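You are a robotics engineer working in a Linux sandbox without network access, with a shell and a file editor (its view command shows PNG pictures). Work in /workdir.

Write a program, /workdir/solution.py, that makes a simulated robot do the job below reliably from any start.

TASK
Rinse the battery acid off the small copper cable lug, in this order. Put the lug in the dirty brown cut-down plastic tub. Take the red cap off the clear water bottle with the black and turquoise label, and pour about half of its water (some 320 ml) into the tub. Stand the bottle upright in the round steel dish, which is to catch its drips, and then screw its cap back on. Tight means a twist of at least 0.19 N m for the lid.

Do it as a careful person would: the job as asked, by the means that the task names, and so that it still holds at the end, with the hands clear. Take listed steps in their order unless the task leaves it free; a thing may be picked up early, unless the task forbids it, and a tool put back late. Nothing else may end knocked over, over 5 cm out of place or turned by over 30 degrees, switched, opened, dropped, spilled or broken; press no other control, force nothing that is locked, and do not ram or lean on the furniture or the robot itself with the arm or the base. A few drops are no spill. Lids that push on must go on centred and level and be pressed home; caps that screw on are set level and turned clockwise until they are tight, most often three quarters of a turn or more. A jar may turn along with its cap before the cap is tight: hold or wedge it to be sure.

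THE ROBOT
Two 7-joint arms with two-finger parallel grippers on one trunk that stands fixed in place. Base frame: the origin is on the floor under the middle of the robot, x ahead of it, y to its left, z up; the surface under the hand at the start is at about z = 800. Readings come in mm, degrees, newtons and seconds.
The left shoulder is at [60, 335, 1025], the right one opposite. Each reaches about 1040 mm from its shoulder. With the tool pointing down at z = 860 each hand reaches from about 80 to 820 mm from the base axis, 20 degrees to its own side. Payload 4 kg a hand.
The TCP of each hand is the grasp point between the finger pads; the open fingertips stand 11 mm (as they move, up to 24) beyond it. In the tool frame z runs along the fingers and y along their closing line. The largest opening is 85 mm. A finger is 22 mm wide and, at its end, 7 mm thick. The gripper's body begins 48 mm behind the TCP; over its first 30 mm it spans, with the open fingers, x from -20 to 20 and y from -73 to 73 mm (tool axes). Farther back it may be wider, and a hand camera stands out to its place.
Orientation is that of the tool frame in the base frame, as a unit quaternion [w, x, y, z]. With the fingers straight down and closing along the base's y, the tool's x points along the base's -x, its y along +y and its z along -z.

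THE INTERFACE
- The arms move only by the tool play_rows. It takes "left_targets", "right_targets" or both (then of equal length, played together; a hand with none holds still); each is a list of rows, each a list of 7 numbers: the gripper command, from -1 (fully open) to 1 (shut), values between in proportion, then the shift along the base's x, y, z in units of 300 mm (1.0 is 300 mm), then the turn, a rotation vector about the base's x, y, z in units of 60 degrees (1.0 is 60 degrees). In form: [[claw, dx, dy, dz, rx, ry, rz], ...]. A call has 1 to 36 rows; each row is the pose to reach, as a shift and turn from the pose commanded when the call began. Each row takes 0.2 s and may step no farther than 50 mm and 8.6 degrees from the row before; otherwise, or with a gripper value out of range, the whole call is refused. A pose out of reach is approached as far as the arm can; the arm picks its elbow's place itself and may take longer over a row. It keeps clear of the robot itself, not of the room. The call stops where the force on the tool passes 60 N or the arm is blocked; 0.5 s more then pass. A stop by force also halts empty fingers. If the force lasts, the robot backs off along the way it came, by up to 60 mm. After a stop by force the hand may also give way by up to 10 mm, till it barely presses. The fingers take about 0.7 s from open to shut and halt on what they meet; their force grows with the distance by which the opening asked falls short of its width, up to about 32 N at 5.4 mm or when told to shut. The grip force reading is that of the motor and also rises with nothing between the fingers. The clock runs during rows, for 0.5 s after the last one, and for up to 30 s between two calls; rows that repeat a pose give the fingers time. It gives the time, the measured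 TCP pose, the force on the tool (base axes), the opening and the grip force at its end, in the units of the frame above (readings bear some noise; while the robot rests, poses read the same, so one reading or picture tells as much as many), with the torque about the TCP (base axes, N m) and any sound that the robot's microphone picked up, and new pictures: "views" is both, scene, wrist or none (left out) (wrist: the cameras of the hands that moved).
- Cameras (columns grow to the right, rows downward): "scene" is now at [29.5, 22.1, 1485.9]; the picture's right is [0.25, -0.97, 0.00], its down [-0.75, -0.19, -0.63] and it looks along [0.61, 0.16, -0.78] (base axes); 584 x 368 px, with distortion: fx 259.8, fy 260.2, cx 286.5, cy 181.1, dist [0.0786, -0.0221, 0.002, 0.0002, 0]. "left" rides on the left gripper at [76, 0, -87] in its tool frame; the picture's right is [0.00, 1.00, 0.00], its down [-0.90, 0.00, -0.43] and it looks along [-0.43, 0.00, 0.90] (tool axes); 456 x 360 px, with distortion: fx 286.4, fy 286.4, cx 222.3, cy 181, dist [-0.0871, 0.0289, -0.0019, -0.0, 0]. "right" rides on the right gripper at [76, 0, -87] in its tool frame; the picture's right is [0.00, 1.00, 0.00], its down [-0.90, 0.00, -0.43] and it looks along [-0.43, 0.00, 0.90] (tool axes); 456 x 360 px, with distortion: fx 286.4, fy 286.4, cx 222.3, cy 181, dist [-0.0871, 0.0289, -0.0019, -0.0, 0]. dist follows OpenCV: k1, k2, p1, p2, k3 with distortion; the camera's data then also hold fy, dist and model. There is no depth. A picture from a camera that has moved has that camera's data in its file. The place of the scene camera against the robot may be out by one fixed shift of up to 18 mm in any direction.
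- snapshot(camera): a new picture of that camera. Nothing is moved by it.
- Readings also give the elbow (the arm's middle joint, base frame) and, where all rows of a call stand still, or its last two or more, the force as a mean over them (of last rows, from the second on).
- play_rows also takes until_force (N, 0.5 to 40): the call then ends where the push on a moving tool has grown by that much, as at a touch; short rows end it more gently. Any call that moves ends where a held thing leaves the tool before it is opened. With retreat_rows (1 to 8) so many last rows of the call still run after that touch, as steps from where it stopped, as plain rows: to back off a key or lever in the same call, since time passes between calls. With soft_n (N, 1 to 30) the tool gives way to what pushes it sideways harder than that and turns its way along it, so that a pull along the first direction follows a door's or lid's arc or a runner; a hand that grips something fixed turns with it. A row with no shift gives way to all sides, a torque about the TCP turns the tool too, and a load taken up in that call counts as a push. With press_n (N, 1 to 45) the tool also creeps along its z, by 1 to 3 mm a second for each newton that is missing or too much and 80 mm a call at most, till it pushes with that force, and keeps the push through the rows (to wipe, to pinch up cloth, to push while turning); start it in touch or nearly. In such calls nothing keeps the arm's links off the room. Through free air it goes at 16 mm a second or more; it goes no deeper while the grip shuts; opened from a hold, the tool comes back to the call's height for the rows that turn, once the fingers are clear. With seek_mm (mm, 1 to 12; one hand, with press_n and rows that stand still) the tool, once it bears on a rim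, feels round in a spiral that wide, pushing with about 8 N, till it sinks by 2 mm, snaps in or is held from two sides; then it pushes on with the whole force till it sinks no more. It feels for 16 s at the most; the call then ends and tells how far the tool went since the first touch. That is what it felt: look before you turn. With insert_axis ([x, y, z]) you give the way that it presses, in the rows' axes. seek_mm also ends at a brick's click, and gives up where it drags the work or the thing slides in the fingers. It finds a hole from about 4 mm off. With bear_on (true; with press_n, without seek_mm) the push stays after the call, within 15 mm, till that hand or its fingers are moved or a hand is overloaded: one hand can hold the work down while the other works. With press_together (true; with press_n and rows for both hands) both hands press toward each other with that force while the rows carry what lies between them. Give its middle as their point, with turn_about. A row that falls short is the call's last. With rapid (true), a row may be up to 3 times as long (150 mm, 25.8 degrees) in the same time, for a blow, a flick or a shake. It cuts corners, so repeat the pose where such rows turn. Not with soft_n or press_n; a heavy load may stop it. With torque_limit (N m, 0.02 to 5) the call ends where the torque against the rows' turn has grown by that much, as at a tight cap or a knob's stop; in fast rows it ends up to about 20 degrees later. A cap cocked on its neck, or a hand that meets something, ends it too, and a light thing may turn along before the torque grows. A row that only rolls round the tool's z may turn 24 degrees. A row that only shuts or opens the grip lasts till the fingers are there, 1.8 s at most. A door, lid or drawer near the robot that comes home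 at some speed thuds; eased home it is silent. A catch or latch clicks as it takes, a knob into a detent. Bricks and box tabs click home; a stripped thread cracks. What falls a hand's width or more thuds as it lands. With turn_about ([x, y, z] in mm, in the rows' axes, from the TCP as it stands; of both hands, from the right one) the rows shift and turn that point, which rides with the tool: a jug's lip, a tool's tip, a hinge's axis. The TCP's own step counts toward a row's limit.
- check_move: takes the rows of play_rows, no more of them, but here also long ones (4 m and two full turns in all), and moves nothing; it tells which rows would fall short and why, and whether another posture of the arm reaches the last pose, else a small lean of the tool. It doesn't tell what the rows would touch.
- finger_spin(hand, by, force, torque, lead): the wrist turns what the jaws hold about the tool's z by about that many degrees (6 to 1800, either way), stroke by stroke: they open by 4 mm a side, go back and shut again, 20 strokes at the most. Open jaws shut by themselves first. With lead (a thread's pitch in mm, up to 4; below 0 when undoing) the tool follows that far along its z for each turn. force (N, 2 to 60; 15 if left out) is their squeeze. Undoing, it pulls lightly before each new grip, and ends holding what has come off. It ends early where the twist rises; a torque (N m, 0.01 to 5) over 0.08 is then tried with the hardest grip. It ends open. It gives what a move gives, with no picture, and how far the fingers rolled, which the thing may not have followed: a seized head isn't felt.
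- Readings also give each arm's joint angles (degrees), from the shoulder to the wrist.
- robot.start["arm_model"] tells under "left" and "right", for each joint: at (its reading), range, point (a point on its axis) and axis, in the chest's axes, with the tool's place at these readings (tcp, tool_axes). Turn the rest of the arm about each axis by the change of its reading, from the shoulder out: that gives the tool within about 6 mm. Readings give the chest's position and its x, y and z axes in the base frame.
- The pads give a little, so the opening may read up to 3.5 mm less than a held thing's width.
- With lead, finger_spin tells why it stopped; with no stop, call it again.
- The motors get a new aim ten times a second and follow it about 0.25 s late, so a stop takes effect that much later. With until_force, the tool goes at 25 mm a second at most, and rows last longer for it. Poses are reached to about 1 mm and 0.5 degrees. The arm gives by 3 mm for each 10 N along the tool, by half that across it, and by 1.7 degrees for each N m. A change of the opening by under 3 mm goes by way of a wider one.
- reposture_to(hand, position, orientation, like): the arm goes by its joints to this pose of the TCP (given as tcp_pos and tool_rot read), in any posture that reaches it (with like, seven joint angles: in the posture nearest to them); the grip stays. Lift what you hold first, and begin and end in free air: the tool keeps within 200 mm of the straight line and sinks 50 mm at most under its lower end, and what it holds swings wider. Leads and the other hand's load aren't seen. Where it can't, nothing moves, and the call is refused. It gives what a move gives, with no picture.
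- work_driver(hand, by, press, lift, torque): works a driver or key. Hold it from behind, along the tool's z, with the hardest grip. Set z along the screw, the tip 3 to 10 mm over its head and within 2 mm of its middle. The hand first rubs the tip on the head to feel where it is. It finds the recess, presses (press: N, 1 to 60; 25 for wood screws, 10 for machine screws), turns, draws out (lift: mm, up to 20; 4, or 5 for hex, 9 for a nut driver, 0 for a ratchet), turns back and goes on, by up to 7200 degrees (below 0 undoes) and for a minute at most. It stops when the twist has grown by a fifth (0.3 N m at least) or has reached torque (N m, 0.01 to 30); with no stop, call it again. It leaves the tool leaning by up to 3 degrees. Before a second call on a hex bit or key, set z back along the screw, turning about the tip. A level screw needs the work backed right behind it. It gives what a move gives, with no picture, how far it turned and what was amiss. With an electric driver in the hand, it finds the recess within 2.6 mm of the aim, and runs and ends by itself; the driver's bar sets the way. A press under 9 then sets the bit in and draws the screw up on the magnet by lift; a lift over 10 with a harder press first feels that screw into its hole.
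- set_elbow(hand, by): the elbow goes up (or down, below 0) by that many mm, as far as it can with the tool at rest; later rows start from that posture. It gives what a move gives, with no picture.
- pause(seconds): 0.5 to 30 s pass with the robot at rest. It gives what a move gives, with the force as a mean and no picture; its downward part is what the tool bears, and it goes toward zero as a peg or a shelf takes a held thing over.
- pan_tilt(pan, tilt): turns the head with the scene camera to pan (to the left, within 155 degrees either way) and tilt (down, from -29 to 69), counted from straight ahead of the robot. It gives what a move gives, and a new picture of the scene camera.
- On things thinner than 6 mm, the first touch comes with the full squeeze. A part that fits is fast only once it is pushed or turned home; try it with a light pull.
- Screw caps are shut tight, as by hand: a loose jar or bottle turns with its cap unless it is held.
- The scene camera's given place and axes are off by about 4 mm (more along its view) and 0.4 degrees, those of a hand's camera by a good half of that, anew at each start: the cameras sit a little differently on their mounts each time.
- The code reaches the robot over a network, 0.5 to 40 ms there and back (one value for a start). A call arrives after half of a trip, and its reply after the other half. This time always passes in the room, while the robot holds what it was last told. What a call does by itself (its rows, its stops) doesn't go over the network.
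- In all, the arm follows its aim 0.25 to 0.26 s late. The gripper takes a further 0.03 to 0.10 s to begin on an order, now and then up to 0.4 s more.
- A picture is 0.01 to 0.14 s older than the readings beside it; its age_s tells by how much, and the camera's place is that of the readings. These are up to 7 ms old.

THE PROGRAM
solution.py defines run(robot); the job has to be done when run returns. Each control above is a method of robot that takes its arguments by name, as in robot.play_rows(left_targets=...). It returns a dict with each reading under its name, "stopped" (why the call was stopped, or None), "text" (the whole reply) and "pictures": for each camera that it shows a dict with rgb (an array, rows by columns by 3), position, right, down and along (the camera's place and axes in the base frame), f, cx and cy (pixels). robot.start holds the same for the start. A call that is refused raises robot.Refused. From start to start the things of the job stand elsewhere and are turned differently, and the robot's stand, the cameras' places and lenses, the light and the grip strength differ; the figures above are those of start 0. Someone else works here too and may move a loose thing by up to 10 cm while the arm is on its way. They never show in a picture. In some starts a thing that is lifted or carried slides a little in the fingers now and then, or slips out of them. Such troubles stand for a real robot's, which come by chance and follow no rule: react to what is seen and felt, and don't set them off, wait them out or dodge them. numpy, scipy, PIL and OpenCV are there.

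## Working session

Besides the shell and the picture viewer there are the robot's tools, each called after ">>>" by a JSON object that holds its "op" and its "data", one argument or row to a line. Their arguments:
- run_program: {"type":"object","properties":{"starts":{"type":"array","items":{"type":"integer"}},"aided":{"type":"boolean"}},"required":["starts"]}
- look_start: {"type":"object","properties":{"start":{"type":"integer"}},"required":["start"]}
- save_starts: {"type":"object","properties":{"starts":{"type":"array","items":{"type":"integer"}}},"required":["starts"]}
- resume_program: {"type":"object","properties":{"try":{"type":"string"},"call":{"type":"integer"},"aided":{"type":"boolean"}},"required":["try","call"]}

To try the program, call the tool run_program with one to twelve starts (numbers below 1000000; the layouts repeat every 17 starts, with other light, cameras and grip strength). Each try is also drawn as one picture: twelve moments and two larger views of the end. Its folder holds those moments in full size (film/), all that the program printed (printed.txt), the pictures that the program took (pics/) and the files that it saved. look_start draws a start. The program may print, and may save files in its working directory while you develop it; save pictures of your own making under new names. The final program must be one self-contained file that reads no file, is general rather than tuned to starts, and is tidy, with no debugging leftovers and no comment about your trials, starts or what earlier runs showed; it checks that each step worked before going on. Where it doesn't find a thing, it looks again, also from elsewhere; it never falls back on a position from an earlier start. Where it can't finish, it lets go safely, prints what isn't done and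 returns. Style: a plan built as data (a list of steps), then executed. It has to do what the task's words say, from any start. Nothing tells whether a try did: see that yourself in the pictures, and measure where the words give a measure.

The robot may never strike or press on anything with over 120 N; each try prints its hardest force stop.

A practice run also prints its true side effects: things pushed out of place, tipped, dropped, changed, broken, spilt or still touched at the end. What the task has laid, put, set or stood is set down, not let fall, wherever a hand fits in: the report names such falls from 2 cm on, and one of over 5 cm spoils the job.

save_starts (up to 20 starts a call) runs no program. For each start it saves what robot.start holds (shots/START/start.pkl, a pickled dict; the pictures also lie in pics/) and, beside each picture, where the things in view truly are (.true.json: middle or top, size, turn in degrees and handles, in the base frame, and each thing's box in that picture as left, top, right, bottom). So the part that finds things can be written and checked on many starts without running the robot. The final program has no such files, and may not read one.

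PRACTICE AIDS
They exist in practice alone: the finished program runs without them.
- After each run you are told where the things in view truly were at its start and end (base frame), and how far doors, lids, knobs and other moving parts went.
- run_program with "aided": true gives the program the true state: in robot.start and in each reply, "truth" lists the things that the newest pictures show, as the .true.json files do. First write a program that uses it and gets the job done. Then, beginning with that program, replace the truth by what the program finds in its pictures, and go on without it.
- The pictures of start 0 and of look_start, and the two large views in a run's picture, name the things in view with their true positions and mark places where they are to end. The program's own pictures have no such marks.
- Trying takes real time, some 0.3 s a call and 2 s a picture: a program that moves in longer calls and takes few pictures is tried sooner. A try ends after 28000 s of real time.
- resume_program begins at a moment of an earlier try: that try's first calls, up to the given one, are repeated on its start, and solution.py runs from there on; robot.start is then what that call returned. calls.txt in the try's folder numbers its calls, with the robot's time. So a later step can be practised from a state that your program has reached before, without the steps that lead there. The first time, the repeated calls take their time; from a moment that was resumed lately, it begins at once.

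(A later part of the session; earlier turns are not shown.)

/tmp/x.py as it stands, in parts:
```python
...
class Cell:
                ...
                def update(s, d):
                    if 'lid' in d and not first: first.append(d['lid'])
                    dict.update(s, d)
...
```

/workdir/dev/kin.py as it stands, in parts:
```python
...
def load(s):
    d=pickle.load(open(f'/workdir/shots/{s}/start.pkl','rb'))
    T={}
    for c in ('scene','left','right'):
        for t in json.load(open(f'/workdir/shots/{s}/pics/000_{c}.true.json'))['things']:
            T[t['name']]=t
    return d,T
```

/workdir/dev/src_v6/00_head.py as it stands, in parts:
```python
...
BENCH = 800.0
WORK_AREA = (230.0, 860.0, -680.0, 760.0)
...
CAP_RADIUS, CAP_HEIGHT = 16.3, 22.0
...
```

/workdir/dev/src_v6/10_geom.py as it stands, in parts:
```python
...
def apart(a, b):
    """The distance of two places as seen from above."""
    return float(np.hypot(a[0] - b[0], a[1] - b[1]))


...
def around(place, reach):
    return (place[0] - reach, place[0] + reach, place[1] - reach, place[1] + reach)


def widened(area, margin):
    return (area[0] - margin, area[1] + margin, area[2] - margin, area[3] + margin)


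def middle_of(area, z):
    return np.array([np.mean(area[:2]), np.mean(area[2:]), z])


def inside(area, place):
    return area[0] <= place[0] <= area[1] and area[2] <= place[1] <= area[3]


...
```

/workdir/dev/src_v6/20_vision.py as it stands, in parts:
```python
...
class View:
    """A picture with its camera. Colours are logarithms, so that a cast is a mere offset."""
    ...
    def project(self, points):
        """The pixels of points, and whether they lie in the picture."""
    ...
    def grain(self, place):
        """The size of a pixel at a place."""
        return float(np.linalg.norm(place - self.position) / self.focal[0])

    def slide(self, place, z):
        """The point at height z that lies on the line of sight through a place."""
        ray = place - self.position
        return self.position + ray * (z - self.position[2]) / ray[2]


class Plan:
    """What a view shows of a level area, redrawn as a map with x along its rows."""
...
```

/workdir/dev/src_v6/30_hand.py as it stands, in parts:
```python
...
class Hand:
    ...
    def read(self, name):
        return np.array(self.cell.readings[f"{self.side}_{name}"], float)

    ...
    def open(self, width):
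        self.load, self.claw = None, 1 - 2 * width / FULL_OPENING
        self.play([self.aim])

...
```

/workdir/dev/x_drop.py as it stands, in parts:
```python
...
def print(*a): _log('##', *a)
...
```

```bash
cd /workdir && sed -n 1,330p src/40_*
```

```text
# ---------------------------------------------------------------------------------- the survey

def survey(cell):
    view = View(cell.robot.start["pictures"]["scene"])
    for thing in (LUG, TUB, BOTTLE, DISH):
        for find in thing.finder(view, WORK_AREA)[:1]:
            cell.places.setdefault(thing, find.place)
    for hand in (cell.left, cell.right):
        if hand.posture is None:
            hand.reposture("from above", raised(rest_pose(hand), LOOKOUT["left"]))
    for hand, things in ((cell.left, (BOTTLE, DISH)), (cell.right, (LUG, TUB))):
        for thing in things:
            if thing not in cell.places:
                locate(cell, hand, thing, finder=bottle_finder(cell) if thing is BOTTLE else None)
                hand.move(rest_pose(hand))
    view = cell.left.look()
    places = [np.array([x, y, BENCH]) for y in range(400, 721, 40) for x in (510, 480, 540)]
    cell.bare_places = [place for place in places if clutter(view, place) < 0.1] or places


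def all_are_found(cell):
    return all(thing in cell.places for thing in (LUG, TUB, BOTTLE, DISH))


# ------------------------------------------------------------------------------------- the lug

def fingertips_at(place, azimuth, slant):
    frame = tool_frame(azimuth, slant)
    return Pose(place - FINGERTIP * frame[:, 2] + 11 * abs(np.sin(np.radians(slant))) * UP, frame)


def lug_grip(cell, lug):
    """Fingertips on the bench astride the lug's barrel, as upright as reach and neighbours allow."""
    hand = cell.right
    ahead = bearing(hand.shoulder, lug.place)
    off = askew(ahead, lug.azimuth)
    azimuths = [ahead + off] + [ahead + off - 180 * np.sign(off)] * bool(abs(off) > 40)
    barrel = at_height(lug.place + 7 * heading(lug.azimuth), BENCH)
    return first_fit(hand, [fingertips_at(barrel, azimuth + more, slant)
                            for slant in (0, 15, -15, 30) for more in (0, 20, -20) for azimuth in azimuths])


def pick_up_lug(cell):
    hand = cell.right
    rise(hand)
    hand.open(LUG_GAPE)
    locate(cell, hand, TUB)
    lug = close_in(cell, hand, LUG, locate(cell, hand, LUG), lambda lug: shifted(lug_grip(cell, lug), 58 * UP))
    grip = lug_grip(cell, lug)
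    travel(hand, shifted(grip, 20 * UP))
    hand.feel(shifted(grip, -3 * UP), 3)
    hand.grasp(LUG)
    hand.move(shifted(hand.aim, 98 * UP), 0.5)


def over_tub(cell, rise_by):
    """The right hand with its fingertips so far over the middle of the tub's floor."""
    tub = at_height(cell.places[TUB], TUB_FLOOR)
    ahead = bearing(cell.right.shoulder, tub)
    poses = [fingertips_at(tub, ahead + off, slant) for slant in (0, 15) for off in (0, -30, 30, -60, 60, -90, 90)]
    return shifted(first_fit(cell.right, poses, spared=[TUB]), rise_by * UP)


def put_lug_in_tub(cell):
    hand = cell.right
    if hand.load is not LUG:
        if LUG in cell.taken and lug_is_in_tub(cell):
            return
        pick_up_lug(cell)
    close_in(cell, hand, TUB, Find(cell.places[TUB], 0), lambda _: over_tub(cell, 92))
    hand.move(over_tub(cell, 75))
    hand.feel(over_tub(cell, 0))
    down = hand.pose.position[2] < over_tub(cell, 12).position[2]
    if down:
        hand.open(float(hand.read("opening")) + 7)  # any wider, and the knuckles wedge in the tub
    hand.move(over_tub(cell, 92), 0.4)
    if not down:
        raise Trouble("the hand met something over the tub's floor")


def lug_is_in_tub(cell):
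    hand = cell.right
    rise(hand, TUB_RIM + 90)
    hand.open(LUG_GAPE)
    tub = close_in(cell, hand, TUB, Find(cell.places[TUB], 0), lambda _: over_tub(cell, 132))
    return shows_copper(hand.look(), at_height(tub.place, TUB_FLOOR + 4), TUB_RADIUS - 8)


# --------------------------------------------------------------------------- holding the bottle

def bottle_finder(cell):
    """What shows of the standing bottle from above: its cap, or else its neck."""
    if cell.capped:
        return lambda view, area: find_cap_tops(view, area, cell.ground + CAP_TOP)
    return lambda view, area: find_necks(view, area, cell.ground)


def watch(cell, place):
    """Brings the left camera to where it sees what the right hand does at a place."""
    rise(cell.left)
    cell.left.move(lookout(cell.left, place, ASIDE))


def cap_pose(cell, place, z, off=0.0):
    """The left hand on a cap's axis, turned `off` from the line that runs out from its shoulder."""
    return Pose(at_height(place, z), tool_frame(bearing(cell.left.shoulder, place) + off, CAP_SLANT))


def stroke_span(cell, place, z):
    """How far the left hand can swing round a cap to either side."""
    for span in (50, 40, 30, 20):
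        if cell.left.reaches(cap_pose(cell, place, z, span)):
            return span
    raise Trouble("the cap is out of the left hand's reach")


def centre_on_bottle(cell):
    """Looks at the bottle's top from two sides, which gives its place and the error of the camera's own."""
    hand, finder, z = cell.left, bottle_finder(cell), cell.ground + CAP_TOP + 64
    place, frames, seen = locate(cell, hand, BOTTLE, finder=finder).place, [], []
    span = stroke_span(cell, place, z)
    for off in (span, -span):
        hand.move(cap_pose(cell, place, z, off))
        if not spot(cell, hand, BOTTLE, place, 25, finder):
            raise Trouble("the bottle is not where it was")
        frames.append(hand.pose.frame)
        seen.append(cell.places[BOTTLE])
    shift = np.linalg.lstsq((frames[0] - frames[1])[:2], (seen[1] - seen[0])[:2], rcond=0.1)[0]
    if np.linalg.norm(hand.camera_shift + shift) > 10:
        raise Trouble("the bottle is not where it was")
    hand.camera_shift += shift
    cell.places[BOTTLE] = seen[1] + frames[1] @ shift


def bottle_grip(cell, place, ground, azimuth, lead_in):
    """The right hand's side grip on a bottle, from as near to the given azimuth as is in reach."""
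    for off in (0, 10, -10, 20, -20, 30, -30, 40, -40):
        grip = Pose(at_height(place, ground + BOTTLE_GRIP), tool_frame(azimuth + off, BOTTLE_SLANT))
        if all(cell.right.reaches(pose) for pose in (grip, raised(grip, CARRY), drawn_back(grip, lead_in))):
            return grip
    raise Trouble("the bottle is out of the right hand's reach")


def withdraw_right(cell, y=-280.0):
    """Lets go of the standing bottle and waits well to the right of it, ready for a side grip."""
    hand, bottle = cell.right, cell.places[BOTTLE]
    hand.open(FULL_OPENING)
    if hand.posture == "from the side":
        hand.move(drawn_back(hand.aim, max(115 - apart(hand.aim.position, bottle), 0)), 0.4)
    rise(hand)
    waiting = Pose(np.array([450.0, min(y, bottle[1] - 330), OVERHEAD]), tool_frame(90, BOTTLE_SLANT))
    if hand.posture == "from the side":
        hand.move(waiting)
    else:
        hand.move(Pose(waiting.position, hand.aim.frame))
        hand.reposture("from the side", waiting)


def approach_bottle(cell):
    """Brings the right hand's open fingers round the bottle, while the left camera watches it stay put."""
    left, right = cell.left, cell.right
    set_cap_aside(cell)
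    rise(left)
    withdraw_right(cell)
    left.open(FULL_OPENING)
    centre_on_bottle(cell)
    place = cell.places[BOTTLE]
    grip = bottle_grip(cell, place, cell.ground, 70, lead_in=170)
    for way_left in (170, 110, 65):
        right.trim(drawn_back(grip, way_left), 1.0 if way_left > 100 else 0.5)
        if not spot(cell, left, BOTTLE, place, 5, bottle_finder(cell)):
            raise Trouble("the bottle is not where it was")
    right.move(grip, 0.5)


def hold_bottle(cell):
    left, right = cell.left, cell.right
    if np.linalg.norm(at_height(cell.places[BOTTLE], cell.ground + BOTTLE_GRIP) - right.aim.position) < 5:
        watch(cell, cell.places[BOTTLE])
    else:
        approach_bottle(cell)
    if spot(cell, left, BOTTLE, right.aim.position, 25, bottle_finder(cell)):
        right.trim(Pose(at_height(cell.places[BOTTLE], cell.ground + BOTTLE_GRIP), right.aim.frame), 0.5)
        right.squeeze(BOTTLE, BOTTLE_SQUEEZE)
        cell.slide = 0.0
    if not (bottle_is_held(cell) and spot(cell, left, BOTTLE, right.pose.position, 8, bottle_finder(cell))):
        withdraw_right(cell)
        raise Trouble("the bottle does not stand in the middle of the grip")


def bottle_is_held(cell):
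    return cell.right.load is BOTTLE


# ------------------------------------------------------------------------- carrying the bottle

def gauge_slide(cell, hand):
    """Reads off a hand's camera how far the bottle has sunk in the fingers."""
    ring = ring_rise(hand.look(), cell.right.pose)
    if ring is not None:
        cell.slide = max(RING_HEIGHT - BOTTLE_GRIP - ring, 0.0)


def carry_bottle(cell, goal):
    """Takes the upright bottle to over a pose, high enough to pass the tub and the dish."""
    hand = cell.right
    for pose in (hand.aim, goal):
        hand.move(raised(pose, CARRY + max(cell.slide - MOST_SLIDE, 0)), 0.6)
    gauge_slide(cell, hand)


def lower_bottle(cell, grip):
    """Lowers the bottle till its foot touches twice at one height, and checks that this is the ground's."""
    hand, touches = cell.right, [np.inf]
    hand.move(shifted(grip, (max(cell.slide, MOST_SLIDE) + 35) * UP), 0.5)
    while hand.feel(shifted(grip, -15 * UP), 3.5):
        touches.append(hand.pose.position[2] - grip.position[2])
        if touches[-2] - touches[-1] < 3:
            gauge_slide(cell, hand)
            if touches[-1] < max(cell.slide, MOST_SLIDE) + 10:
                return
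            break
    raise Trouble("the bottle's foot did not come down where it should")


def release_bottle(cell, grip):
    cell.right.open(FULL_OPENING)
    cell.places[BOTTLE] = grip.position
    cell.right.move(grip, 0.5)


def bottle_is_in_the_air(cell):
    return bottle_is_held(cell) and BOTTLE not in cell.places


def put_bottle_back(cell):
    if bottle_is_in_the_air(cell):
        rise(cell.left, LOOKOUT["left"])
        carry_bottle(cell, cell.home)
        lower_bottle(cell, cell.home)
        release_bottle(cell, cell.home)


def lift_bottle(cell):
    right = cell.right
    if bottle_is_in_the_air(cell):
        put_bottle_back(cell)
        hold_bottle(cell)
    watch(cell, cell.places[TUB])
    cell.home = raised(right.aim, cell.ground + BOTTLE_GRIP)
    del cell.places[BOTTLE]
    right.move(shifted(right.aim, 25 * UP), 0.2)
    right.move(raised(right.aim, CARRY), 0.4)


def bottle_hangs_well(cell):
    if not bottle_is_in_the_air(cell):
        return False
    gauge_slide(cell, cell.right)
    return cell.slide < MOST_SLIDE


# ------------------------------------------------------------------------------- taking the cap

def unscrew_cap(cell):
    hand, place, z = cell.left, cell.places[BOTTLE], cell.ground + CAP_TOP + CAP_GRIP
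    if CAP in cell.taken and cap_is_off(cell):
        return
    span = stroke_span(cell, place, z)
    hand.open(CAP_GAPE)
    hand.move(cap_pose(cell, place, z + 25, -span))
    for turned in range(0, 900, 2 * span):
        hand.trim(cap_pose(cell, place, z + min(THREAD_LEAD * turned, THREAD_RISE), -span))
        hand.grasp(CAP)
        end = cap_pose(cell, place, z + min(THREAD_LEAD * (turned + 2 * span), THREAD_RISE), span)
        hand.play(hand.path(end, 4, 7))
        if turned + 2 * span >= 280:
            if not hand.feel(shifted(end, 22 * UP)):
                hand.move(shifted(end, 45 * UP))
                cell.capped, cell.turned = False, 0.0
                return
            hand.move(end)
        hand.open(CAP_GAPE)
    raise Trouble("the cap does not come off")


def cap_is_off(cell):
    """Whether the hand has lifted the cap away or, if it has lost it, the bare neck shows."""
    hand, place = cell.left, cell.places.get(BOTTLE)
    if hand.load is not CAP and place is not None:
        hand.open(CAP_GAPE)
        hand.move(cap_pose(cell, place, cell.ground + CAP_TOP + 64))
        cell.capped = not find_necks(hand.look(), around(place, 10), cell.ground)
    return not cell.capped


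# ------------------------------------------------------------------------------------ the pour

def pour_pose(cell, azimuth, tilt):
    """The right hand's pose, with the bottle rolled about the azimuth and its lip over the tub."""
    tub, way, frame = cell.places[TUB], heading(azimuth - 90), tool_frame(azimuth, BOTTLE_SLANT)
    if tilt == 0:
        return Pose(at_height(tub - 140 * way, CARRY), frame)
    roll = turn(heading(azimuth), tilt)
    foot_below_lip = BOTTLE_HEIGHT * np.cos(np.radians(tilt)) + 23 * np.sin(np.radians(tilt))
    lip = at_height(tub - 12 * way, max(TUB_RIM + 40, BENCH + 50 + foot_below_lip))
    return Pose(lip - roll @ ((BOTTLE_HEIGHT - BOTTLE_GRIP - cell.slide) * UP + 13 * way), roll @ frame)


def pour_azimuth(cell):
    for azimuth in (70, 80, 60, 90, 50, 100, 110, 120, 130):
        if all(cell.right.reaches(pour_pose(cell, azimuth, tilt)) for tilt in (0, 60, 90)):
            return azimuth
    raise Trouble("the tub is out of the right hand's reach")


def tilt_through(cell, azimuth, start, end, step):
    tilts = np.linspace(start, end, int(np.ceil(abs(end - start) / step)) + 1)[1:]
    cell.right.play([pour_pose(cell, azimuth, tilt) for tilt in tilts])


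def dose(cell, azimuth):
    """Tilts on by small steps, weighing the bottle after each, till enough has run out."""
    tilt_through(cell, azimuth, 60, cell.tilt - 8, 2)
    tilt_through(cell, azimuth, cell.tilt - 8, cell.tilt, 0.7)
    while cell.tilt < LAST_TILT:
        missing = DOSE - AFTERFLOW - (cell.full_weight - cell.right.weigh(2))
        if missing < 0:
```

```bash
cd /workdir && sed -n 331,640p src/40_*; cat src/50_*
```

```text
            break
        step = float(np.clip(missing / 70, 0.3, 1.5))
        tilt_through(cell, azimuth, cell.tilt, cell.tilt + step, 0.7)
        cell.tilt += step
    tilt_through(cell, azimuth, cell.tilt, 60, 3)


def pour(cell):
    left, right = cell.left, cell.right
    if cell.full_weight is None:
        cell.full_weight = right.weigh(5)
    carry_bottle(cell, pour_pose(cell, pour_azimuth(cell), 0))
    watch(cell, cell.places[TUB])
    if not rim_is_at(left, TUB, cell.places[TUB], 6):
        locate(cell, left, TUB, aside=ASIDE)
        carry_bottle(cell, pour_pose(cell, pour_azimuth(cell), 0))
    azimuth = pour_azimuth(cell)
    try:
        right.move(pour_pose(cell, azimuth, 60), 0.6)
        gauge_slide(cell, left)
        if cell.slide > MOST_SLIDE:
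            raise Trouble("the bottle has slid in the fingers")
        right.move(pour_pose(cell, azimuth, 60), 0.4)
        if not rim_is_at(left, TUB, cell.places[TUB], 10):
            raise Trouble("the tub is not where it was")
        dose(cell, azimuth)
    finally:
        right.move(pour_pose(cell, azimuth, 0), 0.6)


def enough_is_poured(cell):
    poured = cell.full_weight - cell.right.weigh(5)
    print(f"About {poured:.0f} ml are in the tub.")
    return poured > DOSE - DOSE_MARGIN


# ------------------------------------------------------------------------------------ the dish

def stand_bottle_in_dish(cell):
    left, right = cell.left, cell.right
    dish = locate(cell, left, DISH, aside=ASIDE).place
    if not cap_was_set_aside(cell) and find_loose_caps(left.look(), around(dish, 55)):
        stand_cap_upright(cell)
        raise Trouble("the fallen cap lay in the dish")
    grip = bottle_grip(cell, dish, DISH_FLOOR, bearing(right.shoulder, dish) + 20, lead_in=115)
    try:
        for approach in (carry_bottle, lower_bottle):
            approach(cell, grip)
            if not rim_is_at(left, DISH, dish, 10):
                raise Trouble("the dish is not where it was")
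    except Trouble:
        if bottle_is_in_the_air(cell):
            carry_bottle(cell, drawn_back(grip, 150))
        raise
    release_bottle(cell, grip)


def bottle_is_in_dish(cell):
    return rim_is_at(cell.left, DISH, cell.places[BOTTLE], 20)


# ------------------------------------------------------------------------ the cap on the bench

def bench_grips(cell, place):
    """The left hand's usual grip on a cap that stands on the bench, from several sides."""
    return [cap_pose(cell, place, BENCH + CAP_HEIGHT + CAP_GRIP, off) for off in (-40, -20, 0, 20, 40, -65, 65)]


def beside_neck(cell, z, off):
    """The left hand to the left of the bottle's top. The cap leaves and comes this way, over open bench."""
    return cap_pose(cell, cell.places[BOTTLE] + 110 * heading(90), z, off)


def middle_of_cap(place, lying):
    return at_height(place, BENCH + (CAP_RADIUS if lying else CAP_HEIGHT / 2))


def low_grip(middle, azimuth, slant):
    """Fingers that point at the middle of a cap on the bench, with their tips just clear of the bench."""
    back = (BENCH + FINGERTIP + 1 - middle[2]) * np.tan(np.radians(min(slant, 30)))
    return Pose(at_height(middle - back * heading(azimuth), BENCH + FINGERTIP + 1), tool_frame(azimuth, slant))


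def low_grips(cell, cap, slants):
    """Grips on a cap from all sides; a lying one is taken across its axis, or else by its faces."""
    ahead, lying = bearing(cell.left.shoulder, cap.place), cap.lie == ON_ITS_SIDE
    offs = sorted(range(-140, 141, 20), key=abs)
    if lying:
        along, across = askew(ahead, cap.azimuth), askew(ahead, cap.azimuth + 90)
        offs = [off - flip * np.sign(off) + skew for skew in (0, 20, -20) for off in (along, across) for flip in (0, 180)]
    return [low_grip(middle_of_cap(cap.place, lying), ahead + off, slant)
            for off in offs if abs(off) <= 140 for slant in slants]


def free_places(cell):
    """Where the cap can be set down: on bare bench to the left of the bottle."""
    bottle = cell.places.get(BOTTLE, (0, 0))
    return [place for place in cell.bare_places if place[1] > bottle[1] + 140] or cell.bare_places


def turning_place(cell):
    """A free place, if possible one where the hand has room to turn the cap over."""
    def has_room(place):
        return fits(cell.left, low_grip(middle_of_cap(place, True), TIP_AZIMUTH, TIP_SLANT + 90), 6)

    return max(free_places(cell), key=has_room)


def take_from_bench(hand, grip):
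    """Feels its way to a grip on the cap along the fingers' own line, and takes the cap up."""
    hover = drawn_back(grip, 60)
    travel(hand, shifted(hover, 20 * UP))
    hand.move(hover, 0.5)
    if not hand.feel(drawn_back(grip, 28), 3):
        hand.trim(hand.aim, 0.5)
        hand.feel(grip, 3)
    try:
        if np.linalg.norm(hand.pose.position - grip.position) > 12:
            hand.blocked.append(grip)
            raise Trouble("something is in the way on the bench")
        hand.grasp(CAP)
    finally:
        hand.move(shifted(drawn_back(grip, 35), 10 * UP), 0.4)
        rise(hand, grip.position[2] + 75)


def set_down(cell, hand, pose):
    """Lowers what the hand holds to a pose on the bench by touch, lets go, and rises a little."""
    travel(hand, shifted(pose, 45 * UP))
    hand.move(shifted(pose, 22 * UP), 0.5)
    hand.feel(shifted(pose, -6 * UP), 3)
    if hand.pose.position[2] > pose.position[2] + 19:
        hand.move(shifted(pose, 60 * UP), 0.5)
        raise Trouble("something is in the way on the bench")
    cell.places[hand.load] = pose.position
    hand.open(CAP_GAPE)
    hand.move(shifted(pose, 64 * UP), 0.6)


def set_cap_aside(cell):
    hand = cell.left
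    if cap_is_held(cell):
        if apart(hand.aim.position, cell.places[BOTTLE]) < 60:
            hand.move(beside_neck(cell, hand.aim.position[2], 0))
        set_down(cell, hand, first_fit(hand, [grip for place in free_places(cell) for grip in bench_grips(cell, place)]))


def left_hand_is_empty(cell):
    return cell.left.load is None


def cap_was_set_aside(cell):
    cap = None if cap_is_held(cell) else cell.places.get(CAP)
    return cap is not None and any(apart(cap, place) < 40 for place in cell.bare_places)


def over_cap(cell, cap):
    """A pose from which the left camera has a close look at a cap on the bench."""
    grips = bench_grips(cell, cap.place) + low_grips(cell, cap._replace(lie=UPRIGHT), (30, 45, 60))
    return first_fit(cell.left, [shifted(grip, 75 * UP) for grip in grips])


def cap_stands_ready(cell):
    if not cap_was_set_aside(cell):
        return False
    hand, place = cell.left, cell.places[CAP]
    hand.open(CAP_GAPE)
    travel(hand, over_cap(cell, Find(place, 0)))
    cap = spot(cell, hand, CAP, place, 40)
    return cap is not None and cap.lie == UPRIGHT


def shift_cap(cell, cap, place):
    """Brings the cap to a place, or gives it a quarter turn if it lies there already."""
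    hand, lying = cell.left, cap.lie == ON_ITS_SIDE
    middle, off = middle_of_cap(cap.place, lying), askew(TIP_AZIMUTH, cap.azimuth) * lying
    tipping = apart(cap.place, place) < 40 and abs(off) < 20
    grip = first_fit(hand, [low_grip(middle, TIP_AZIMUTH + off, TIP_SLANT)] if tipping
                     else low_grips(cell, cap, (0, 15, 30, 45, -15, 60)))
    frame = tool_frame(TIP_AZIMUTH, np.degrees(np.arcsin(grip.frame[2, 0])) + 90 * tipping)
    reach = frame @ grip.frame.T @ (middle - grip.position)
    goal = first_fit(hand, [Pose(middle_of_cap(place, lying != tipping) - reach, frame)])
    take_from_bench(hand, grip)
    set_down(cell, hand, goal)


def stand_cap_upright(cell):
    """With the right arm out of the way, brings a stray cap to a free place and turns it till it is upright."""
    hand = cell.left
    set_cap_aside(cell)
    put_bottle_back(cell)
    withdraw_right(cell, y=-490.0)
    for _ in range(8):
        rise(hand)
        hand.open(CAP_GAPE - 5)
        cap = close_in(cell, hand, CAP, locate(cell, hand, CAP), lambda cap: over_cap(cell, cap))
        if cap.lie == UPRIGHT and cap_was_set_aside(cell):
            return
        shift_cap(cell, cap, turning_place(cell))
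    raise Trouble("the cap does not come to stand upright")


def pick_up_cap(cell):
    if not cap_stands_ready(cell):
        raise Trouble("the cap is not where it was")
    take_from_bench(cell.left, first_fit(cell.left, bench_grips(cell, cell.places[CAP])))


def cap_is_held(cell):
    return cell.left.load is CAP


# ---------------------------------------------------------------------------- closing the bottle

def set_cap_on_neck(cell):
    hand, seated = cell.left, cell.ground + CAP_TOP + THREAD_RISE + CAP_GRIP
    off = -stroke_span(cell, cell.places[BOTTLE], seated + 32)
    over = cap_pose(cell, cell.places[BOTTLE], seated + 32, off)
    travel(hand, beside_neck(cell, seated + 32, off))
    hand.move(shifted(over, -38 * heading(bearing(hand.shoulder, over.position) + off)))
    view, tcp = hand.look(), hand.pose.position
    necks = find_necks(view, around(over.position, 15), cell.ground)
    caps = find_cap_tops(view, around(tcp, 15), tcp[2] - CAP_GRIP)
    if necks and caps:
        cell.places[BOTTLE] = necks[0].place
        hand.trim(Pose(at_height(necks[0].place + tcp - caps[0].place, seated + 26), over.frame), 0.5)
        hand.feel(raised(hand.aim, seated - 8))
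        if hand.pose.position[2] > seated + 6:
            hand.play([hand.aim] * 3, press_n=6, seek_mm=6, insert_axis=[0, 0, -1])
    if hand.pose.position[2] > seated + 6:
        hand.move(raised(hand.aim, seated + 40), 0.5)
        set_cap_aside(cell)
        raise Trouble("the cap does not go over the neck")
    hand.open(CAP_GAPE)
    cell.capped = True


def cap_sits_on_neck(cell):
    if not cell.capped:
        return False
    view, area, top = cell.left.look(), around(cell.places[BOTTLE], 6), cell.ground + CAP_TOP + THREAD_RISE
    for cap in find_cap_tops(view, area, top)[:1]:
        cell.places[BOTTLE] = cap.place
    cell.capped = bool(find_caps(view, widened(area, 3), top))
    return cell.capped


def screw_cap_tight(cell):
    hand, place, z = cell.left, cell.places[BOTTLE], cell.ground + CAP_TOP + THREAD_RISE + CAP_GRIP
    span, snug = stroke_span(cell, place, z), False
    while not snug and cell.turned < 720:
        hand.open(CAP_GAPE)
        hand.trim(cap_pose(cell, place, z - min(THREAD_LEAD * cell.turned, THREAD_RISE), span))
        hand.grasp(CAP)
        start = hand.aim
        end = cap_pose(cell, place, z - min(THREAD_LEAD * (cell.turned + 2 * span), THREAD_RISE), -span)
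        snug = hand.play(hand.path(end, 4, 6), torque_limit=0.25)
        cell.turned -= turn_between(start.frame, hand.pose.frame)[2]
    if not snug or cell.turned < 150:
        unscrew_cap(cell)
        set_cap_aside(cell)
        raise Trouble("the cap did not take the thread")
    for _ in range(12):
        if hand.read("wrist_torque")[2] > TIGHT:
            break
        hand.move(Pose(hand.aim.position, turn(UP, -1.5) @ hand.aim.frame))


def cap_is_tight(cell):
    twist = cell.left.read("wrist_torque")[2]
    print(f"The cap took {cell.turned:.0f} degrees and a twist of {twist:.2f} N m.")
    return twist > 0.25


def clear_hands(cell):
    cell.left.open(CAP_GAPE + 10)
    rise(cell.left)
    withdraw_right(cell)
    cell.left.move(lookout(cell.left, cell.places[BOTTLE], 0))


def all_is_in_place(cell):
    view = cell.left.look()
    caps = find_cap_tops(view, around(cell.places[BOTTLE], 15), DISH_FLOOR + CAP_TOP)
    return bool(caps and find_dishes(view, around(caps[0].place, 30)))


# ---------------------------------------------------------------------------------- letting go

def free_left_hand(cell):
    if not cell.capped:
        set_cap_aside(cell)
    cell.left.open(CAP_GAPE + 10)
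    rise(cell.left, LOOKOUT["left"])
    cell.left.move(rest_pose(cell.left))


def free_right_hand(cell):
    hand = cell.right
    if hand.load is LUG:
        set_down(cell, hand, lug_grip(cell, Find(cell.places[LUG], 0)))
    put_bottle_back(cell)
    if hand.posture == "from the side":
        withdraw_right(cell)
    rise(hand)


# ------------------------------------------------------------------------------------ the plan

# Before each try at a step, those of its `needs` whose checks do not hold are carried out.
Step = namedtuple("Step", "goal act check tries needs", defaults=((),))

HOLD = Step("take hold of the bottle", hold_bottle, bottle_is_held, 4)
LIFT = Step("lift the bottle", lift_bottle, bottle_hangs_well, 10, [HOLD])
READY_CAP = Step("stand the cap upright at a free place", stand_cap_upright, cap_stands_ready, 6)
FETCH_CAP = Step("pick up the cap", pick_up_cap, cap_is_held, 6, [READY_CAP, HOLD])
SET_CAP = Step("set the cap on the neck", set_cap_on_neck, cap_sits_on_neck, 8, [FETCH_CAP])

PLAN = [
    Step("find the lug, the tub, the bottle and the dish", survey, all_are_found, 2),
    Step("put the lug in the tub", put_lug_in_tub, lug_is_in_tub, 6),
    HOLD,
    Step("take the cap off", unscrew_cap, cap_is_off, 3, [HOLD]),
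    Step("set the cap down", set_cap_aside, left_hand_is_empty, 3),
    LIFT,
    Step("pour half of the water into the tub", pour, enough_is_poured, 5, [LIFT]),
    Step("stand the bottle in the dish", stand_bottle_in_dish, bottle_is_in_dish, 5, [LIFT]),
    HOLD,
    SET_CAP,
    Step("screw the cap tight", screw_cap_tight, cap_is_tight, 3, [SET_CAP]),
    Step("take the hands away", clear_hands, all_is_in_place, 2),
]


def carry_out(cell, step):
    for _ in range(step.tries):
        try:
            if not all(need.check(cell) or carry_out(cell, need) for need in step.needs):
                return False
            step.act(cell)
            if step.check(cell):
                return True
            print(f"Tried to {step.goal}, but the check failed.")
        except Trouble as trouble:
            print(f"Tried to {step.goal}, but {trouble}.")
    return False


def let_go(cell):
    """Sets down what the hands hold and takes them away, as far as that can be done safely."""
    for free_hand in (free_left_hand, free_right_hand):
        try:
            free_hand(cell)
        except Trouble as trouble:
            print(f"Tried to let go, but {trouble}.")


def run(robot):
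    cell = Cell(robot)
    for done, step in enumerate(PLAN):
        if not carry_out(cell, step):
            let_go(cell)
            print("Not done: " + "; ".join(step.goal for step in PLAN[done:]) + ".")
            return
    print("The job is done.")
```

```bash
cd /workdir && cat dev/t_loose.py; echo ------; cat dev/t_loose2.py; echo -----; cat mk.sh; echo ----; cat dev/shim.py; echo ----; cat dev/x_faults.py; cat dev/brief.py; cat dev/show.sh
```

```text
# loose-cap finder over all saved left views: misses and false finds
import sys,glob,pickle,time
from multiprocessing import Pool
for f in sorted(glob.glob('/workdir/src/[012]*.py')): exec(open(f).read())
np.set_printoptions(precision=2,suppress=True,linewidth=200)
def one(f):
    d=pickle.load(open(f,'rb')); v=View(d['pic']); t=d['truth'].get('lid')
    if v.axes[2,2]>-0.8: return
    mid=v.slide(v.position+v.axes[2],BENCH); area=around(mid,230)
    finds=[x for x in find_loose_caps(v,area) if inside(WORK_AREA,x.place)]
    c=None if t is None else np.array(t['centre'])
    loose=c is not None and c[2]<825 and inside(area,c)
    if loose:
        u,w,s=v.project(c); loose=bool(s) and 25<u<430 and 25<w<300 and not (w>195 and (u<175 or u>275)) and t.get('tilt') is not None
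    hit=[x for x in finds if c is not None and apart(x.place,v.slide(c,BENCH+14))<25]
    false=[x for x in finds if c is None or apart(x.place,v.slide(c,BENCH+14))>=25]
    return f,loose,c,t and t.get('tilt'),hit,false,v.position[2]
if __name__=='__main__':
    fs=[f for f in sorted(glob.glob('/workdir/runs/0[12]*/snap_*_left_*.pkl')) if any(k in f for k in('stand_cap','pick_up_ca','stand_bott'))]
    with Pool(12) as p: R=[r for r in p.map(one,fs,20) if r]
    L=[r for r in R if r[1]]; print(len(R),'views',len(L),'with a loose cap')
    miss=[r for r in L if not r[4]]; print('missed',len(miss))
    for r in miss[:int(sys.argv[1])]: print('  ',r[0][14:],r[2],r[3],round(r[6]))
    F=[r for r in R if r[5]]; print('false',len(F))
    for r in F[:int(sys.argv[1])]: print('  ',r[0][14:],r[5][0].place,round(r[5][0].score,2),r[2])
    name=lambda t: UPRIGHT if t<30 else UPSIDE_DOWN if t>150 else ON_ITS_SIDE
    W=[r for r in L if r[4] and r[6]<1100 and r[4][0].lie!=name(r[3])]; print('wrong lie close',len(W),'of',sum(r[6]<1100 for r in L))
    for r in W[:10]: print('  ',r[0][14:],r[3],r[4][0].lie)
    print('scores',np.percentile([r[4][0].score for r in L if r[4]],[0,1,5,50]))
------
import sys,glob,pickle,time
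from multiprocessing import Pool
for f in sorted(glob.glob('/workdir/src/[012]*.py')): exec(open(f).read())
def blobs_of(view, area):
    z = BENCH + 14
    plan = Plan(view, widened(area, 50), z, min(0.6 * view.grain(middle_of(area, z)), 1.5))
    red = ndimage.gaussian_filter(plan.red + np.minimum(plan.yellow, 0), 1.0)
    yel = plan.yellow - np.median(plan.yellow[plan.shown]); light=plan.light-np.median(plan.light[plan.shown])
    red = plan.shown * (red - np.median(red[plan.shown]))
    blobs, _ = ndimage.label(ndimage.binary_fill_holes(red > 0.27))
    sizes = np.bincount(blobs.ravel()) * plan.step ** 2
    for number in np.flatnonzero((sizes > 300) & (sizes < 5000)):
        m=blobs==number; cloud = plan.points[m]; place = cloud.mean(0)
        slope = apart(place, view.position) / (view.position[2] - z)
        expected = np.pi * CAP_RADIUS ** 2 + 2 * CAP_RADIUS * CAP_HEIGHT * slope + 60 + 130 * view.grain(place)
        spreads = np.linalg.eigvalsh(np.cov(cloud[:, :2].T)); oblong = np.sqrt(spreads[1] / spreads[0])
        if inside(area,place) and inside(WORK_AREA,place):
            u,v,_=view.project(place)
            yield dict(place=place,p80=np.percentile(red[m],80),size=np.log(sizes[number]/expected),obl=oblong,slope=slope,yel=np.median(yel[m]),light=np.median(light[m]),fill=sizes[number]/(4*np.pi*np.sqrt(spreads.prod())),uv=(float(u),float(v)))
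def one(f):
    d=pickle.load(open(f,'rb')); v=View(d['pic']); t=d['truth'].get('lid')
    if v.axes[2,2]>-0.8: return []
    mid=v.slide(v.position+v.axes[2],BENCH); out=[]
    for b in blobs_of(v,around(mid,230)):
        u,w=map(int,b['uv']); im=np.pad(d['pic']['rgb'],((24,24),(24,24),(0,0)))
        b.update(f=f,lid=t and np.array(t['centre']),tilt=t and t.get('tilt'),z=v.position[2],crop=im[w:w+48,u:u+48].copy()); 
        b['true']=None if not t else apart(b['place'],v.slide(b['lid'],BENCH+14))<25
        out.append(b)
    return out
if __name__=='__main__':
    fs=[f for f in sorted(glob.glob('/workdir/runs/0[12]*/snap_*_left_*.pkl')) if any(k in f for k in('stand_cap','pick_up_ca'))]
    with Pool(2) as p: R=sum(p.map(one,fs,20),[])
    pickle.dump(R,open('/workdir/dev/blobs.pkl','wb')); print(len(fs),len(R))
-----
#!/bin/bash
# ./mk.sh dev  -> solution.py with the logging shim;  ./mk.sh -> clean solution.py
cd /workdir; cat src/*.py > solution.py; [ "$1" = dev ] && cat dev/shim.py >> solution.py; [ -n "$2" ] && cat $2 >> solution.py
python3 -m py_compile solution.py && python3 -c "
import importlib.util,os,tempfile; os.chdir(tempfile.mkdtemp()); s=importlib.util.spec_from_file_location('s','/workdir/solution.py'); m=importlib.util.module_from_spec(s); s.loader.exec_module(m); print('ok')"; rm -rf __pycache__
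----


# ---- DEV SHIM (never part of the final program)
import pickle as _pk, time as _tm, traceback as _tb
np.set_printoptions(precision=1, suppress=True, linewidth=200)
_S = dict(n=0, truth={}, log=open('log.txt', 'w'), step='')
_NAMES = {'cable lug': 'lug', 'cut-down tub': 'tub', 'deionised water bottle': 'bottle', 'lid': 'lid', 'steel parts dish': 'dish', 'dish': 'dishtop'}
_print = print
def _log(*a):
    _print(*a, file=_S['log']); _S['log'].flush()
def print(*a):
    _log('##', *a); _print(*a)
def _truth(reply):
    fresh = {}
    for th in reply.get('truth') or []:
        if th['name'] in _NAMES:
            fresh[_NAMES[th['name']]] = {k: v for k, v in th.items() if k not in ('name', 'size', 'box')}
    _S['truth'].update(fresh)
    return fresh
_call = Cell.call
def _logged(self, control, **k):
    try:
        r = _call(self, control, **k)
    except Trouble as e:
        _log('REFUSED', e); raise
    fresh = _truth(r)
    side = k.get('hand') or k.get('camera') or ('left' if 'left_targets' in k else 'right')
    extra = {a: b for a, b in k.items() if not a.endswith('targets') and a not in ('position', 'orientation', 'like', 'hand', 'camera')}
    rows = k.get(side + '_targets')
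    R = self.readings
    if control in ('snapshot', 'pan_tilt'):
        cam = k.get('camera', 'scene')
        _pk.dump(dict(pic=r['pictures'][cam], truth=fresh, step=_S['step'], shift=getattr(self, cam).camera_shift.copy() if cam != 'scene' else None, state={a: b for a, b in R.items() if a not in ('pictures', 'truth', 'arm_model')}), open(f"snap_{_S['n']:03d}_{cam}_{_S['step']}.pkl", 'wb'))
        _log(f"{R['clock']:6.1f} snap {_S['n']} {cam}", '; '.join(f"{n} {np.array(t.get('centre', t.get('top')))} y{t.get('yaw')} t{t.get('tilt')}" for n, t in fresh.items() if n != 'dishtop'))
        _S['n'] += 1
    else:
        g = lambda n: np.array(R[f'{side}_{n}'])
        _log(f"{R['clock']:6.1f} {control[:6]} {side[0]} {len(rows) if rows else ''} {extra or ''} p{g('tcp_pos')} w{g('opening')}/{g('grasp_force'):.0f} e{g('elbow').round().astype(int)} F{g('contact_force')} T{np.round(g('wrist_torque'), 2).tolist()} q{g('joint angles').round().astype(int)}")
    for l in r.get('text', '').split('\n'):
        if l and not l.startswith(('left', 'right', 'clock', 'chest', 'head', 'taken')): _log('      >', l[:260])
    return r
Cell.call = _logged
_spot = spot
def spot(cell, hand, thing, guess, reach, finder=None):
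    f = _spot(cell, hand, thing, guess, reach, finder)
    t = _S['truth'].get({'cap': 'lid'}.get(thing.name, thing.name))
    _log('      spot', thing.name, f and (f.place, round(float(f.score), 2), round(f.azimuth), f.lie), 'ERR', f and t and f.place[:2] - t['centre'][:2], 'shift', hand.camera_shift)
    return f
_gauge = gauge_slide
def gauge_slide(cell, hand):
    _gauge(cell, hand); t = _S['truth'].get('bottle'); r = cell.right.pose
    true = t and 16 - (tool_frame(0, 72) @ r.frame.T @ (np.array(t['centre']) - r.position))[2]
    _log('      gauge', hand.side, round(cell.slide, 1), 'true', true and round(true, 1))
_carry = carry_out
def carry_out(cell, step):
    _S['step'] = step.act.__name__[:10]; _log('=====', step.goal)
    ok = _carry(cell, step)
    _log(f"[{cell.readings['clock']:.0f}s/{_tm.time() - _S['t0']:.0f}] {step.act.__name__} {ok}")
    return ok
_run = run
def run(robot):
    _S['t0'] = _tm.time(); _log(_truth(robot.start))
    try:
        _run(robot)
    except Exception:
        _log(_tb.format_exc()); raise
----


# ---- DEV: one injected fault a start, to run the recovery branches
import os as _os, re as _re
_m = _re.search(r'start(\d+)', _os.getcwd()); _N = int(_m[1]) if _m else 0
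_F = {68: 'lug belief', 69: 'lug drop', 70: 'bottle belief', 71: 'dish belief', 72: 'no scene', 73: 'bottle out', 74: 'cap offset',
      75: 'cap drop early', 76: 'cocked', 77: 'short pour', 78: 'give up pour', 79: 'cap belief', 80: 'lug drop', 81: 'give up cap',
      82: 'tub belief', 83: 'cap drop early', 84: 'no scene', 85: 'cap offset'}.get(_N)
_left = {_F: 1}
def _once(name):
    if _left.get(name):
        _left[name] -= 1; _log('!! fault', name); return True
_print('fault:', _F)
_locate = locate
def locate(cell, hand, thing, aside=0.0, finder=None):
    f = _locate(cell, hand, thing, aside, finder)
    for t, name, d in ((LUG, 'lug belief', (-50, -80, 0)), (DISH, 'dish belief', (-70, -40, 0))):
        if thing is t and _once(name):
            cell.places[thing] = f.place + d; f = f._replace(place=f.place + d)
    return f
_centre = centre_on_bottle
def centre_on_bottle(cell):
    _centre(cell)
    if _once('bottle belief'): cell.places[BOTTLE] = cell.places[BOTTLE] + (30, -60, 0)
_call3 = Cell.call
def _faulty(self, control, **k):
    for side, load, name, when, far in (('right', LUG, 'lug drop', 'put_lug_in', 120), ('right', BOTTLE, 'bottle out', 'lift_bottl', 10), ('left', CAP, 'cap drop early', 'set_cap_as', 150)):
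        rows, hand = k.get(side + '_targets'), getattr(self, side)
        if rows and hand.load is load and _S['step'] == when and np.linalg.norm(rows[-1][1:4]) * 300 > far and _once(name):
            i = len(rows) // 2 if load is not BOTTLE else 0
            rows = [list(r) for r in (rows + [rows[-1]] * 4)[:i + 3]]
            for r in rows[i:]: r[0] = hand.claw - {LUG: 0.5, BOTTLE: 0.3, CAP: 0.95}[load]
            rows += [[hand.claw] + rows[-1][1:]] * 3
            r = _call3(self, control, **{side + '_targets': rows}); hand.aim = hand.pose
            hand.check_load(f'({side} hand): the held thing left the tool')
    if 'torque_limit' in k and _once('cocked'):
        k['left_targets'] = k['left_targets'][:4]
        return dict(_call3(self, control, **k), stopped='torque')
    return _call3(self, control, **k)
Cell.call = _faulty
_necks = find_necks
def find_necks(view, area, foot):
    f = _necks(view, area, foot)
    if f and _S['step'] == 'set_cap_on' and _once('cap offset'): f = [f[0]._replace(place=f[0].place + ((4, 3, 0) if _N == 74 else (-6, 8, 0)))]
    return f
_dose = dose
def dose(cell, azimuth):
    global DOSE
    if _once('short pour'):
        DOSE = 200.0
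        try: _dose(cell, azimuth)
        finally: DOSE = 320.0
    elif _F == 'give up pour': raise Trouble('fault')
    else: _dose(cell, azimuth)
_aside = set_down
def set_down(cell, hand, pose):
    _aside(cell, hand, pose)
    if _once('cap belief'): cell.places[CAP] = cell.places[CAP] + (0, 90, 0)
_azimuth = pour_azimuth
def pour_azimuth(cell):
    if _once('tub belief'): cell.places[TUB] = cell.places[TUB] + (60, -60, 0)
    return _azimuth(cell)
if _F == 'give up cap':
    _beside = beside_neck
    def beside_neck(cell, z, off):
        if _S['step'] == 'set_cap_on': raise Trouble('fault')
        return _beside(cell, z, off)
_run2 = run
def run(robot):
    if _F == 'no scene':
        robot.start['pictures']['scene']['rgb'] = np.full_like(robot.start['pictures']['scene']['rgb'], 90)
        if _N == 84:
            call = Cell.call
            def blind(self, control, **k):
                r = call(self, control, **k)
                if control == 'pan_tilt': r['pictures']['scene']['rgb'] = np.full_like(r['pictures']['scene']['rgb'], 90)
                return r
            Cell.call = blind
    _run2(robot)
"""brief.py RUNPREFIX: one block per run: messages, jumps of things, cap tilt, slide."""
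import sys,re,glob,numpy as np
for d in sorted(glob.glob(f'/workdir/runs/{sys.argv[1]}*'),key=lambda d:int(d.split('start')[1])):
    last={};ev=[];tilt=0;slide=0;step=''
    for l in open(d+'/log.txt'):
        if l.startswith('====='): step=l[6:].strip()[:18]
        if l.startswith('##') and not re.search('job is done',l): ev.append(l[3:].strip().replace('About ','').replace(' are in the tub.','').replace('The cap took ','').replace(' degrees and a twist of','°'))
        if l.startswith(('Traceback','REFUSED')): ev.append(l.strip())
        m=re.search(r'gauge \w+ ([-\d.]+) true ([-\d.]+)',l)
        if m: slide=max(slide,float(m[2]))
        if ' snap ' in l:
            t=float(l.split()[0])
            for n,p,tl in re.findall(r'(\w+) \[([^]]*)\] y\S+ t(\w+)',l):
                p=np.array(p.split(),float)
                if n=='lid' and tl!='None': tilt=max(tilt,int(tl))
                if n in last and n in('tub','dish','lug','bottle') and p[2]<(930 if n=='bottle' else 845 if n!='lug' else 807) and last[n][2]<(930 if n=='bottle' else 845) and np.hypot(*(p-last[n])[:2])>5: ev.append(f'<{t:.0f}s {step}: {n} {last[n][:2].astype(int)}->{p[:2].astype(int)}>')
                last[n]=p
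    print(d.split('/')[-1],f'captilt {tilt} slide {slide}:',' | '.join(ev))
#!/bin/bash
# show.sh RUN from-pattern to-pattern [keep-names]
sed -E 's/ T\[[^]]*\]//; s/np.float64//g; s/ e\[[^]]*\]//; s/ q\[[^]]*\]//; s/; the commanded pose.*//; s/ +/ /g' /workdir/runs/$1/log.txt | awk -v a="$2" -v b="$3" '$0~a{p=1} p&&$0~b{exit} p' | python3 -c "
import sys,re
keep='${4:-bottle}'.split(',')
for l in sys.stdin:
    if ' snap ' in l: l=' '.join(l.split()[:4])+' '+'; '.join(m for m in re.findall(r'\w+ \[[^]]*\] y\S+ t\w+',l) if m.split()[0] in keep)
    print(l.rstrip()[:190])"
```

```bash
cd /workdir && cat > dev/t_loose3.py <<'EOF'
# features of red blobs at two levels, with convex hulls
import sys,glob,pickle,time
from multiprocessing import Pool
for f in sorted(glob.glob('/workdir/src/[012]*.py')): exec(open(f).read())
def blobs_of(view, area):
    z = BENCH + 14
    plan = Plan(view, widened(area, 50), z, min(0.6 * view.grain(middle_of(area, z)), 1.5))
    red = ndimage.gaussian_filter(plan.red + np.minimum(plan.yellow, 0), 1.0)
    yel = plan.yellow - np.median(plan.yellow[plan.shown])
    red = plan.shown * (red - np.median(red[plan.shown]))
    for level in (0.27,0.2,0.15):
        blobs, _ = ndimage.label(ndimage.binary_fill_holes(red > level))
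        sizes = np.bincount(blobs.ravel()) * plan.step ** 2
        for number in np.flatnonzero((sizes > 250) & (sizes < 5000)):
            m0=blobs==number
            hull=cv2.fillConvexPoly(np.zeros(m0.shape,np.uint8),cv2.convexHull(np.argwhere(m0)[:,::-1].astype(np.int32)),1)>0
            for kind,m in (('raw',m0),('hull',hull)):
                cloud = plan.points[m]; place = cloud.mean(0); size=m.sum()*plan.step**2
                slope = apart(place, view.position) / (view.position[2] - z)
                expected = np.pi * CAP_RADIUS ** 2 + 2 * CAP_RADIUS * CAP_HEIGHT * slope + 60 + 130 * view.grain(place)
                spreads = np.linalg.eigvalsh(np.cov(cloud[:, :2].T)); oblong = np.sqrt(spreads[1] / spreads[0])
                if inside(area,place) and inside(WORK_AREA,place):
                    u,v,_=view.project(place)
                    yield dict(level=level,kind=kind,place=place,p80=np.percentile(red[m],80),p95=np.percentile(red[m],95),size=np.log(size/expected),area=size,obl=oblong,slope=slope,yel=np.median(yel[m]),uv=(float(u),float(v)),solid=m0.sum()/hull.sum())
def one(f):
    d=pickle.load(open(f,'rb')); v=View(d['pic']); t=d['truth'].get('lid')
    if v.axes[2,2]>-0.8: return None
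    mid=v.slide(v.position+v.axes[2],BENCH); out=[]; area=around(mid,230)
    c=None if t is None else np.array(t['centre'])
    loose=c is not None and c[2]<825 and inside(area,c)
    if loose:
        u,w,s=v.project(c); loose=bool(s) and 25<u<430 and 25<w<300 and not (w>195 and (u<175 or u>275)) and t.get('tilt') is not None
    for b in blobs_of(v,area):
        u,w=map(int,b['uv']); im=np.pad(d['pic']['rgb'],((24,24),(24,24),(0,0)))
        b.update(crop=im[w:w+48,u:u+48].copy())
        b['err']=None if not t else apart(b['place'],v.slide(c,BENCH+14))
        out.append(b)
    return dict(f=f,loose=loose,lid=c,tilt=t and t.get('tilt'),z=v.position[2],blobs=out)
if __name__=='__main__':
    fs=[f for f in sorted(glob.glob('/workdir/runs/0[12]*/snap_*_left_*.pkl')) if any(k in f for k in('stand_cap','pick_up_ca','stand_bott'))]
    with Pool(2) as p: R=[r for r in p.map(one,fs,20) if r]
    pickle.dump(R,open('/workdir/dev/blobs3.pkl','wb')); print(len(fs),len(R))
EOF
time python3 dev/t_loose3.py
```

```text
2456 2456
real	4m36.392s
user	8m20.857s
sys	0m34.421s
```

```bash
cd /workdir && cat > dev/t_loose4.py <<'EOF'
import pickle,numpy as np,sys
R=pickle.load(open('dev/blobs3.pkl','rb'))
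name=lambda t:'U' if t<30 else 'D' if t>150 else 'S'
def ev(title,sel,score,lim,show=False):
    miss=[];false=[];unl=[];wrong=0;close=0
    for r in R:
        B=[(score(b),i,b) for i,b in enumerate(r['blobs']) if sel(b)]; B=sorted([x for x in B if x[0]>lim],reverse=True)
        hit=[b for s,i,b in B if b['err'] is not None and b['err']<25]
        if r['loose'] and not hit: miss.append(r)
        false+=[(r,b,s) for s,i,b in B if b['err'] is not None and b['err']>=25][:1]
        unl+=[(r,b,s) for s,i,b in B if b['err'] is None][:1]
        if r['loose'] and hit and r['z']<1100:
            close+=1; wrong+=(hit[0]['obl']>1.24)!=(name(r['tilt'])=='S')
    print(title,'missed',len(miss),'of',sum(r['loose'] for r in R),'false',len(false),'unlisted',len(unl),'wrong lying',wrong,'/',close)
    return miss,false,unl
old=lambda b:min(b['p80'],.8)-abs(b['size'])-max(b['obl']-1.5-.3*b['slope'],0)
new=lambda b:min(b['p95'],.8)-abs(b['size'])-max(b['obl']-1.45,0)-4*max(abs(b['yel']-0.05)-0.06,0)
if __name__=='__main__':
  ev('old',lambda b:b['level']==.27 and b['kind']=='raw' and 600<b['area']<4000,old,.5)
  for lv in(.27,.2,.15):
    for k in('raw','hull'):
        for nm,sc in(('old',old),('new',new)):
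            for lim in(.5,.35): ev(f'{lv} {k} {nm} {lim}',lambda b:b['level']==lv and b['kind']==k,sc,lim)
EOF
python3 dev/t_loose4.py
```

```text
old missed 38 of 799 false 1 unlisted 37 wrong lying 7 / 437
0.27 raw old 0.5 missed 38 of 799 false 1 unlisted 37 wrong lying 7 / 437
0.27 raw old 0.35 missed 31 of 799 false 5 unlisted 45 wrong lying 7 / 437
0.27 raw new 0.5 missed 32 of 799 false 0 unlisted 39 wrong lying 7 / 437
0.27 raw new 0.35 missed 22 of 799 false 0 unlisted 40 wrong lying 7 / 437
0.27 hull old 0.5 missed 36 of 799 false 0 unlisted 43 wrong lying 7 / 437
0.27 hull old 0.35 missed 21 of 799 false 5 unlisted 57 wrong lying 7 / 437
0.27 hull new 0.5 missed 21 of 799 false 0 unlisted 45 wrong lying 7 / 437
0.27 hull new 0.35 missed 15 of 799 false 0 unlisted 47 wrong lying 7 / 437
0.2 raw old 0.5 missed 35 of 799 false 0 unlisted 40 wrong lying 9 / 437
0.2 raw old 0.35 missed 20 of 799 false 6 unlisted 62 wrong lying 9 / 437
0.2 raw new 0.5 missed 19 of 799 false 0 unlisted 49 wrong lying 9 / 437
0.2 raw new 0.35 missed 9 of 799 false 0 unlisted 50 wrong lying 9 / 437
0.2 hull old 0.5 missed 39 of 799 false 0 unlisted 43 wrong lying 7 / 435
0.2 hull old 0.35 missed 16 of 799 false 3 unlisted 62 wrong lying 9 / 437
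0.2 hull new 0.5 missed 22 of 799 false 0 unlisted 49 wrong lying 7 / 435
0.2 hull new 0.35 missed 8 of 799 false 0 unlisted 49 wrong lying 9 / 437
0.15 raw old 0.5 missed 47 of 799 false 0 unlisted 41 wrong lying 7 / 435
0.15 raw old 0.35 missed 18 of 799 false 7 unlisted 66 wrong lying 7 / 435
0.15 raw new 0.5 missed 23 of 799 false 0 unlisted 52 wrong lying 7 / 435
0.15 raw new 0.35 missed 12 of 799 false 3 unlisted 59 wrong lying 7 / 435
0.15 hull old 0.5 missed 56 of 799 false 0 unlisted 45 wrong lying 7 / 435
0.15 hull old 0.35 missed 26 of 799 false 3 unlisted 63 wrong lying 7 / 435
0.15 hull new 0.5 missed 23 of 799 false 0 unlisted 48 wrong lying 7 / 435
0.15 hull new 0.35 missed 8 of 799 false 0 unlisted 55 wrong lying 7 / 435
```

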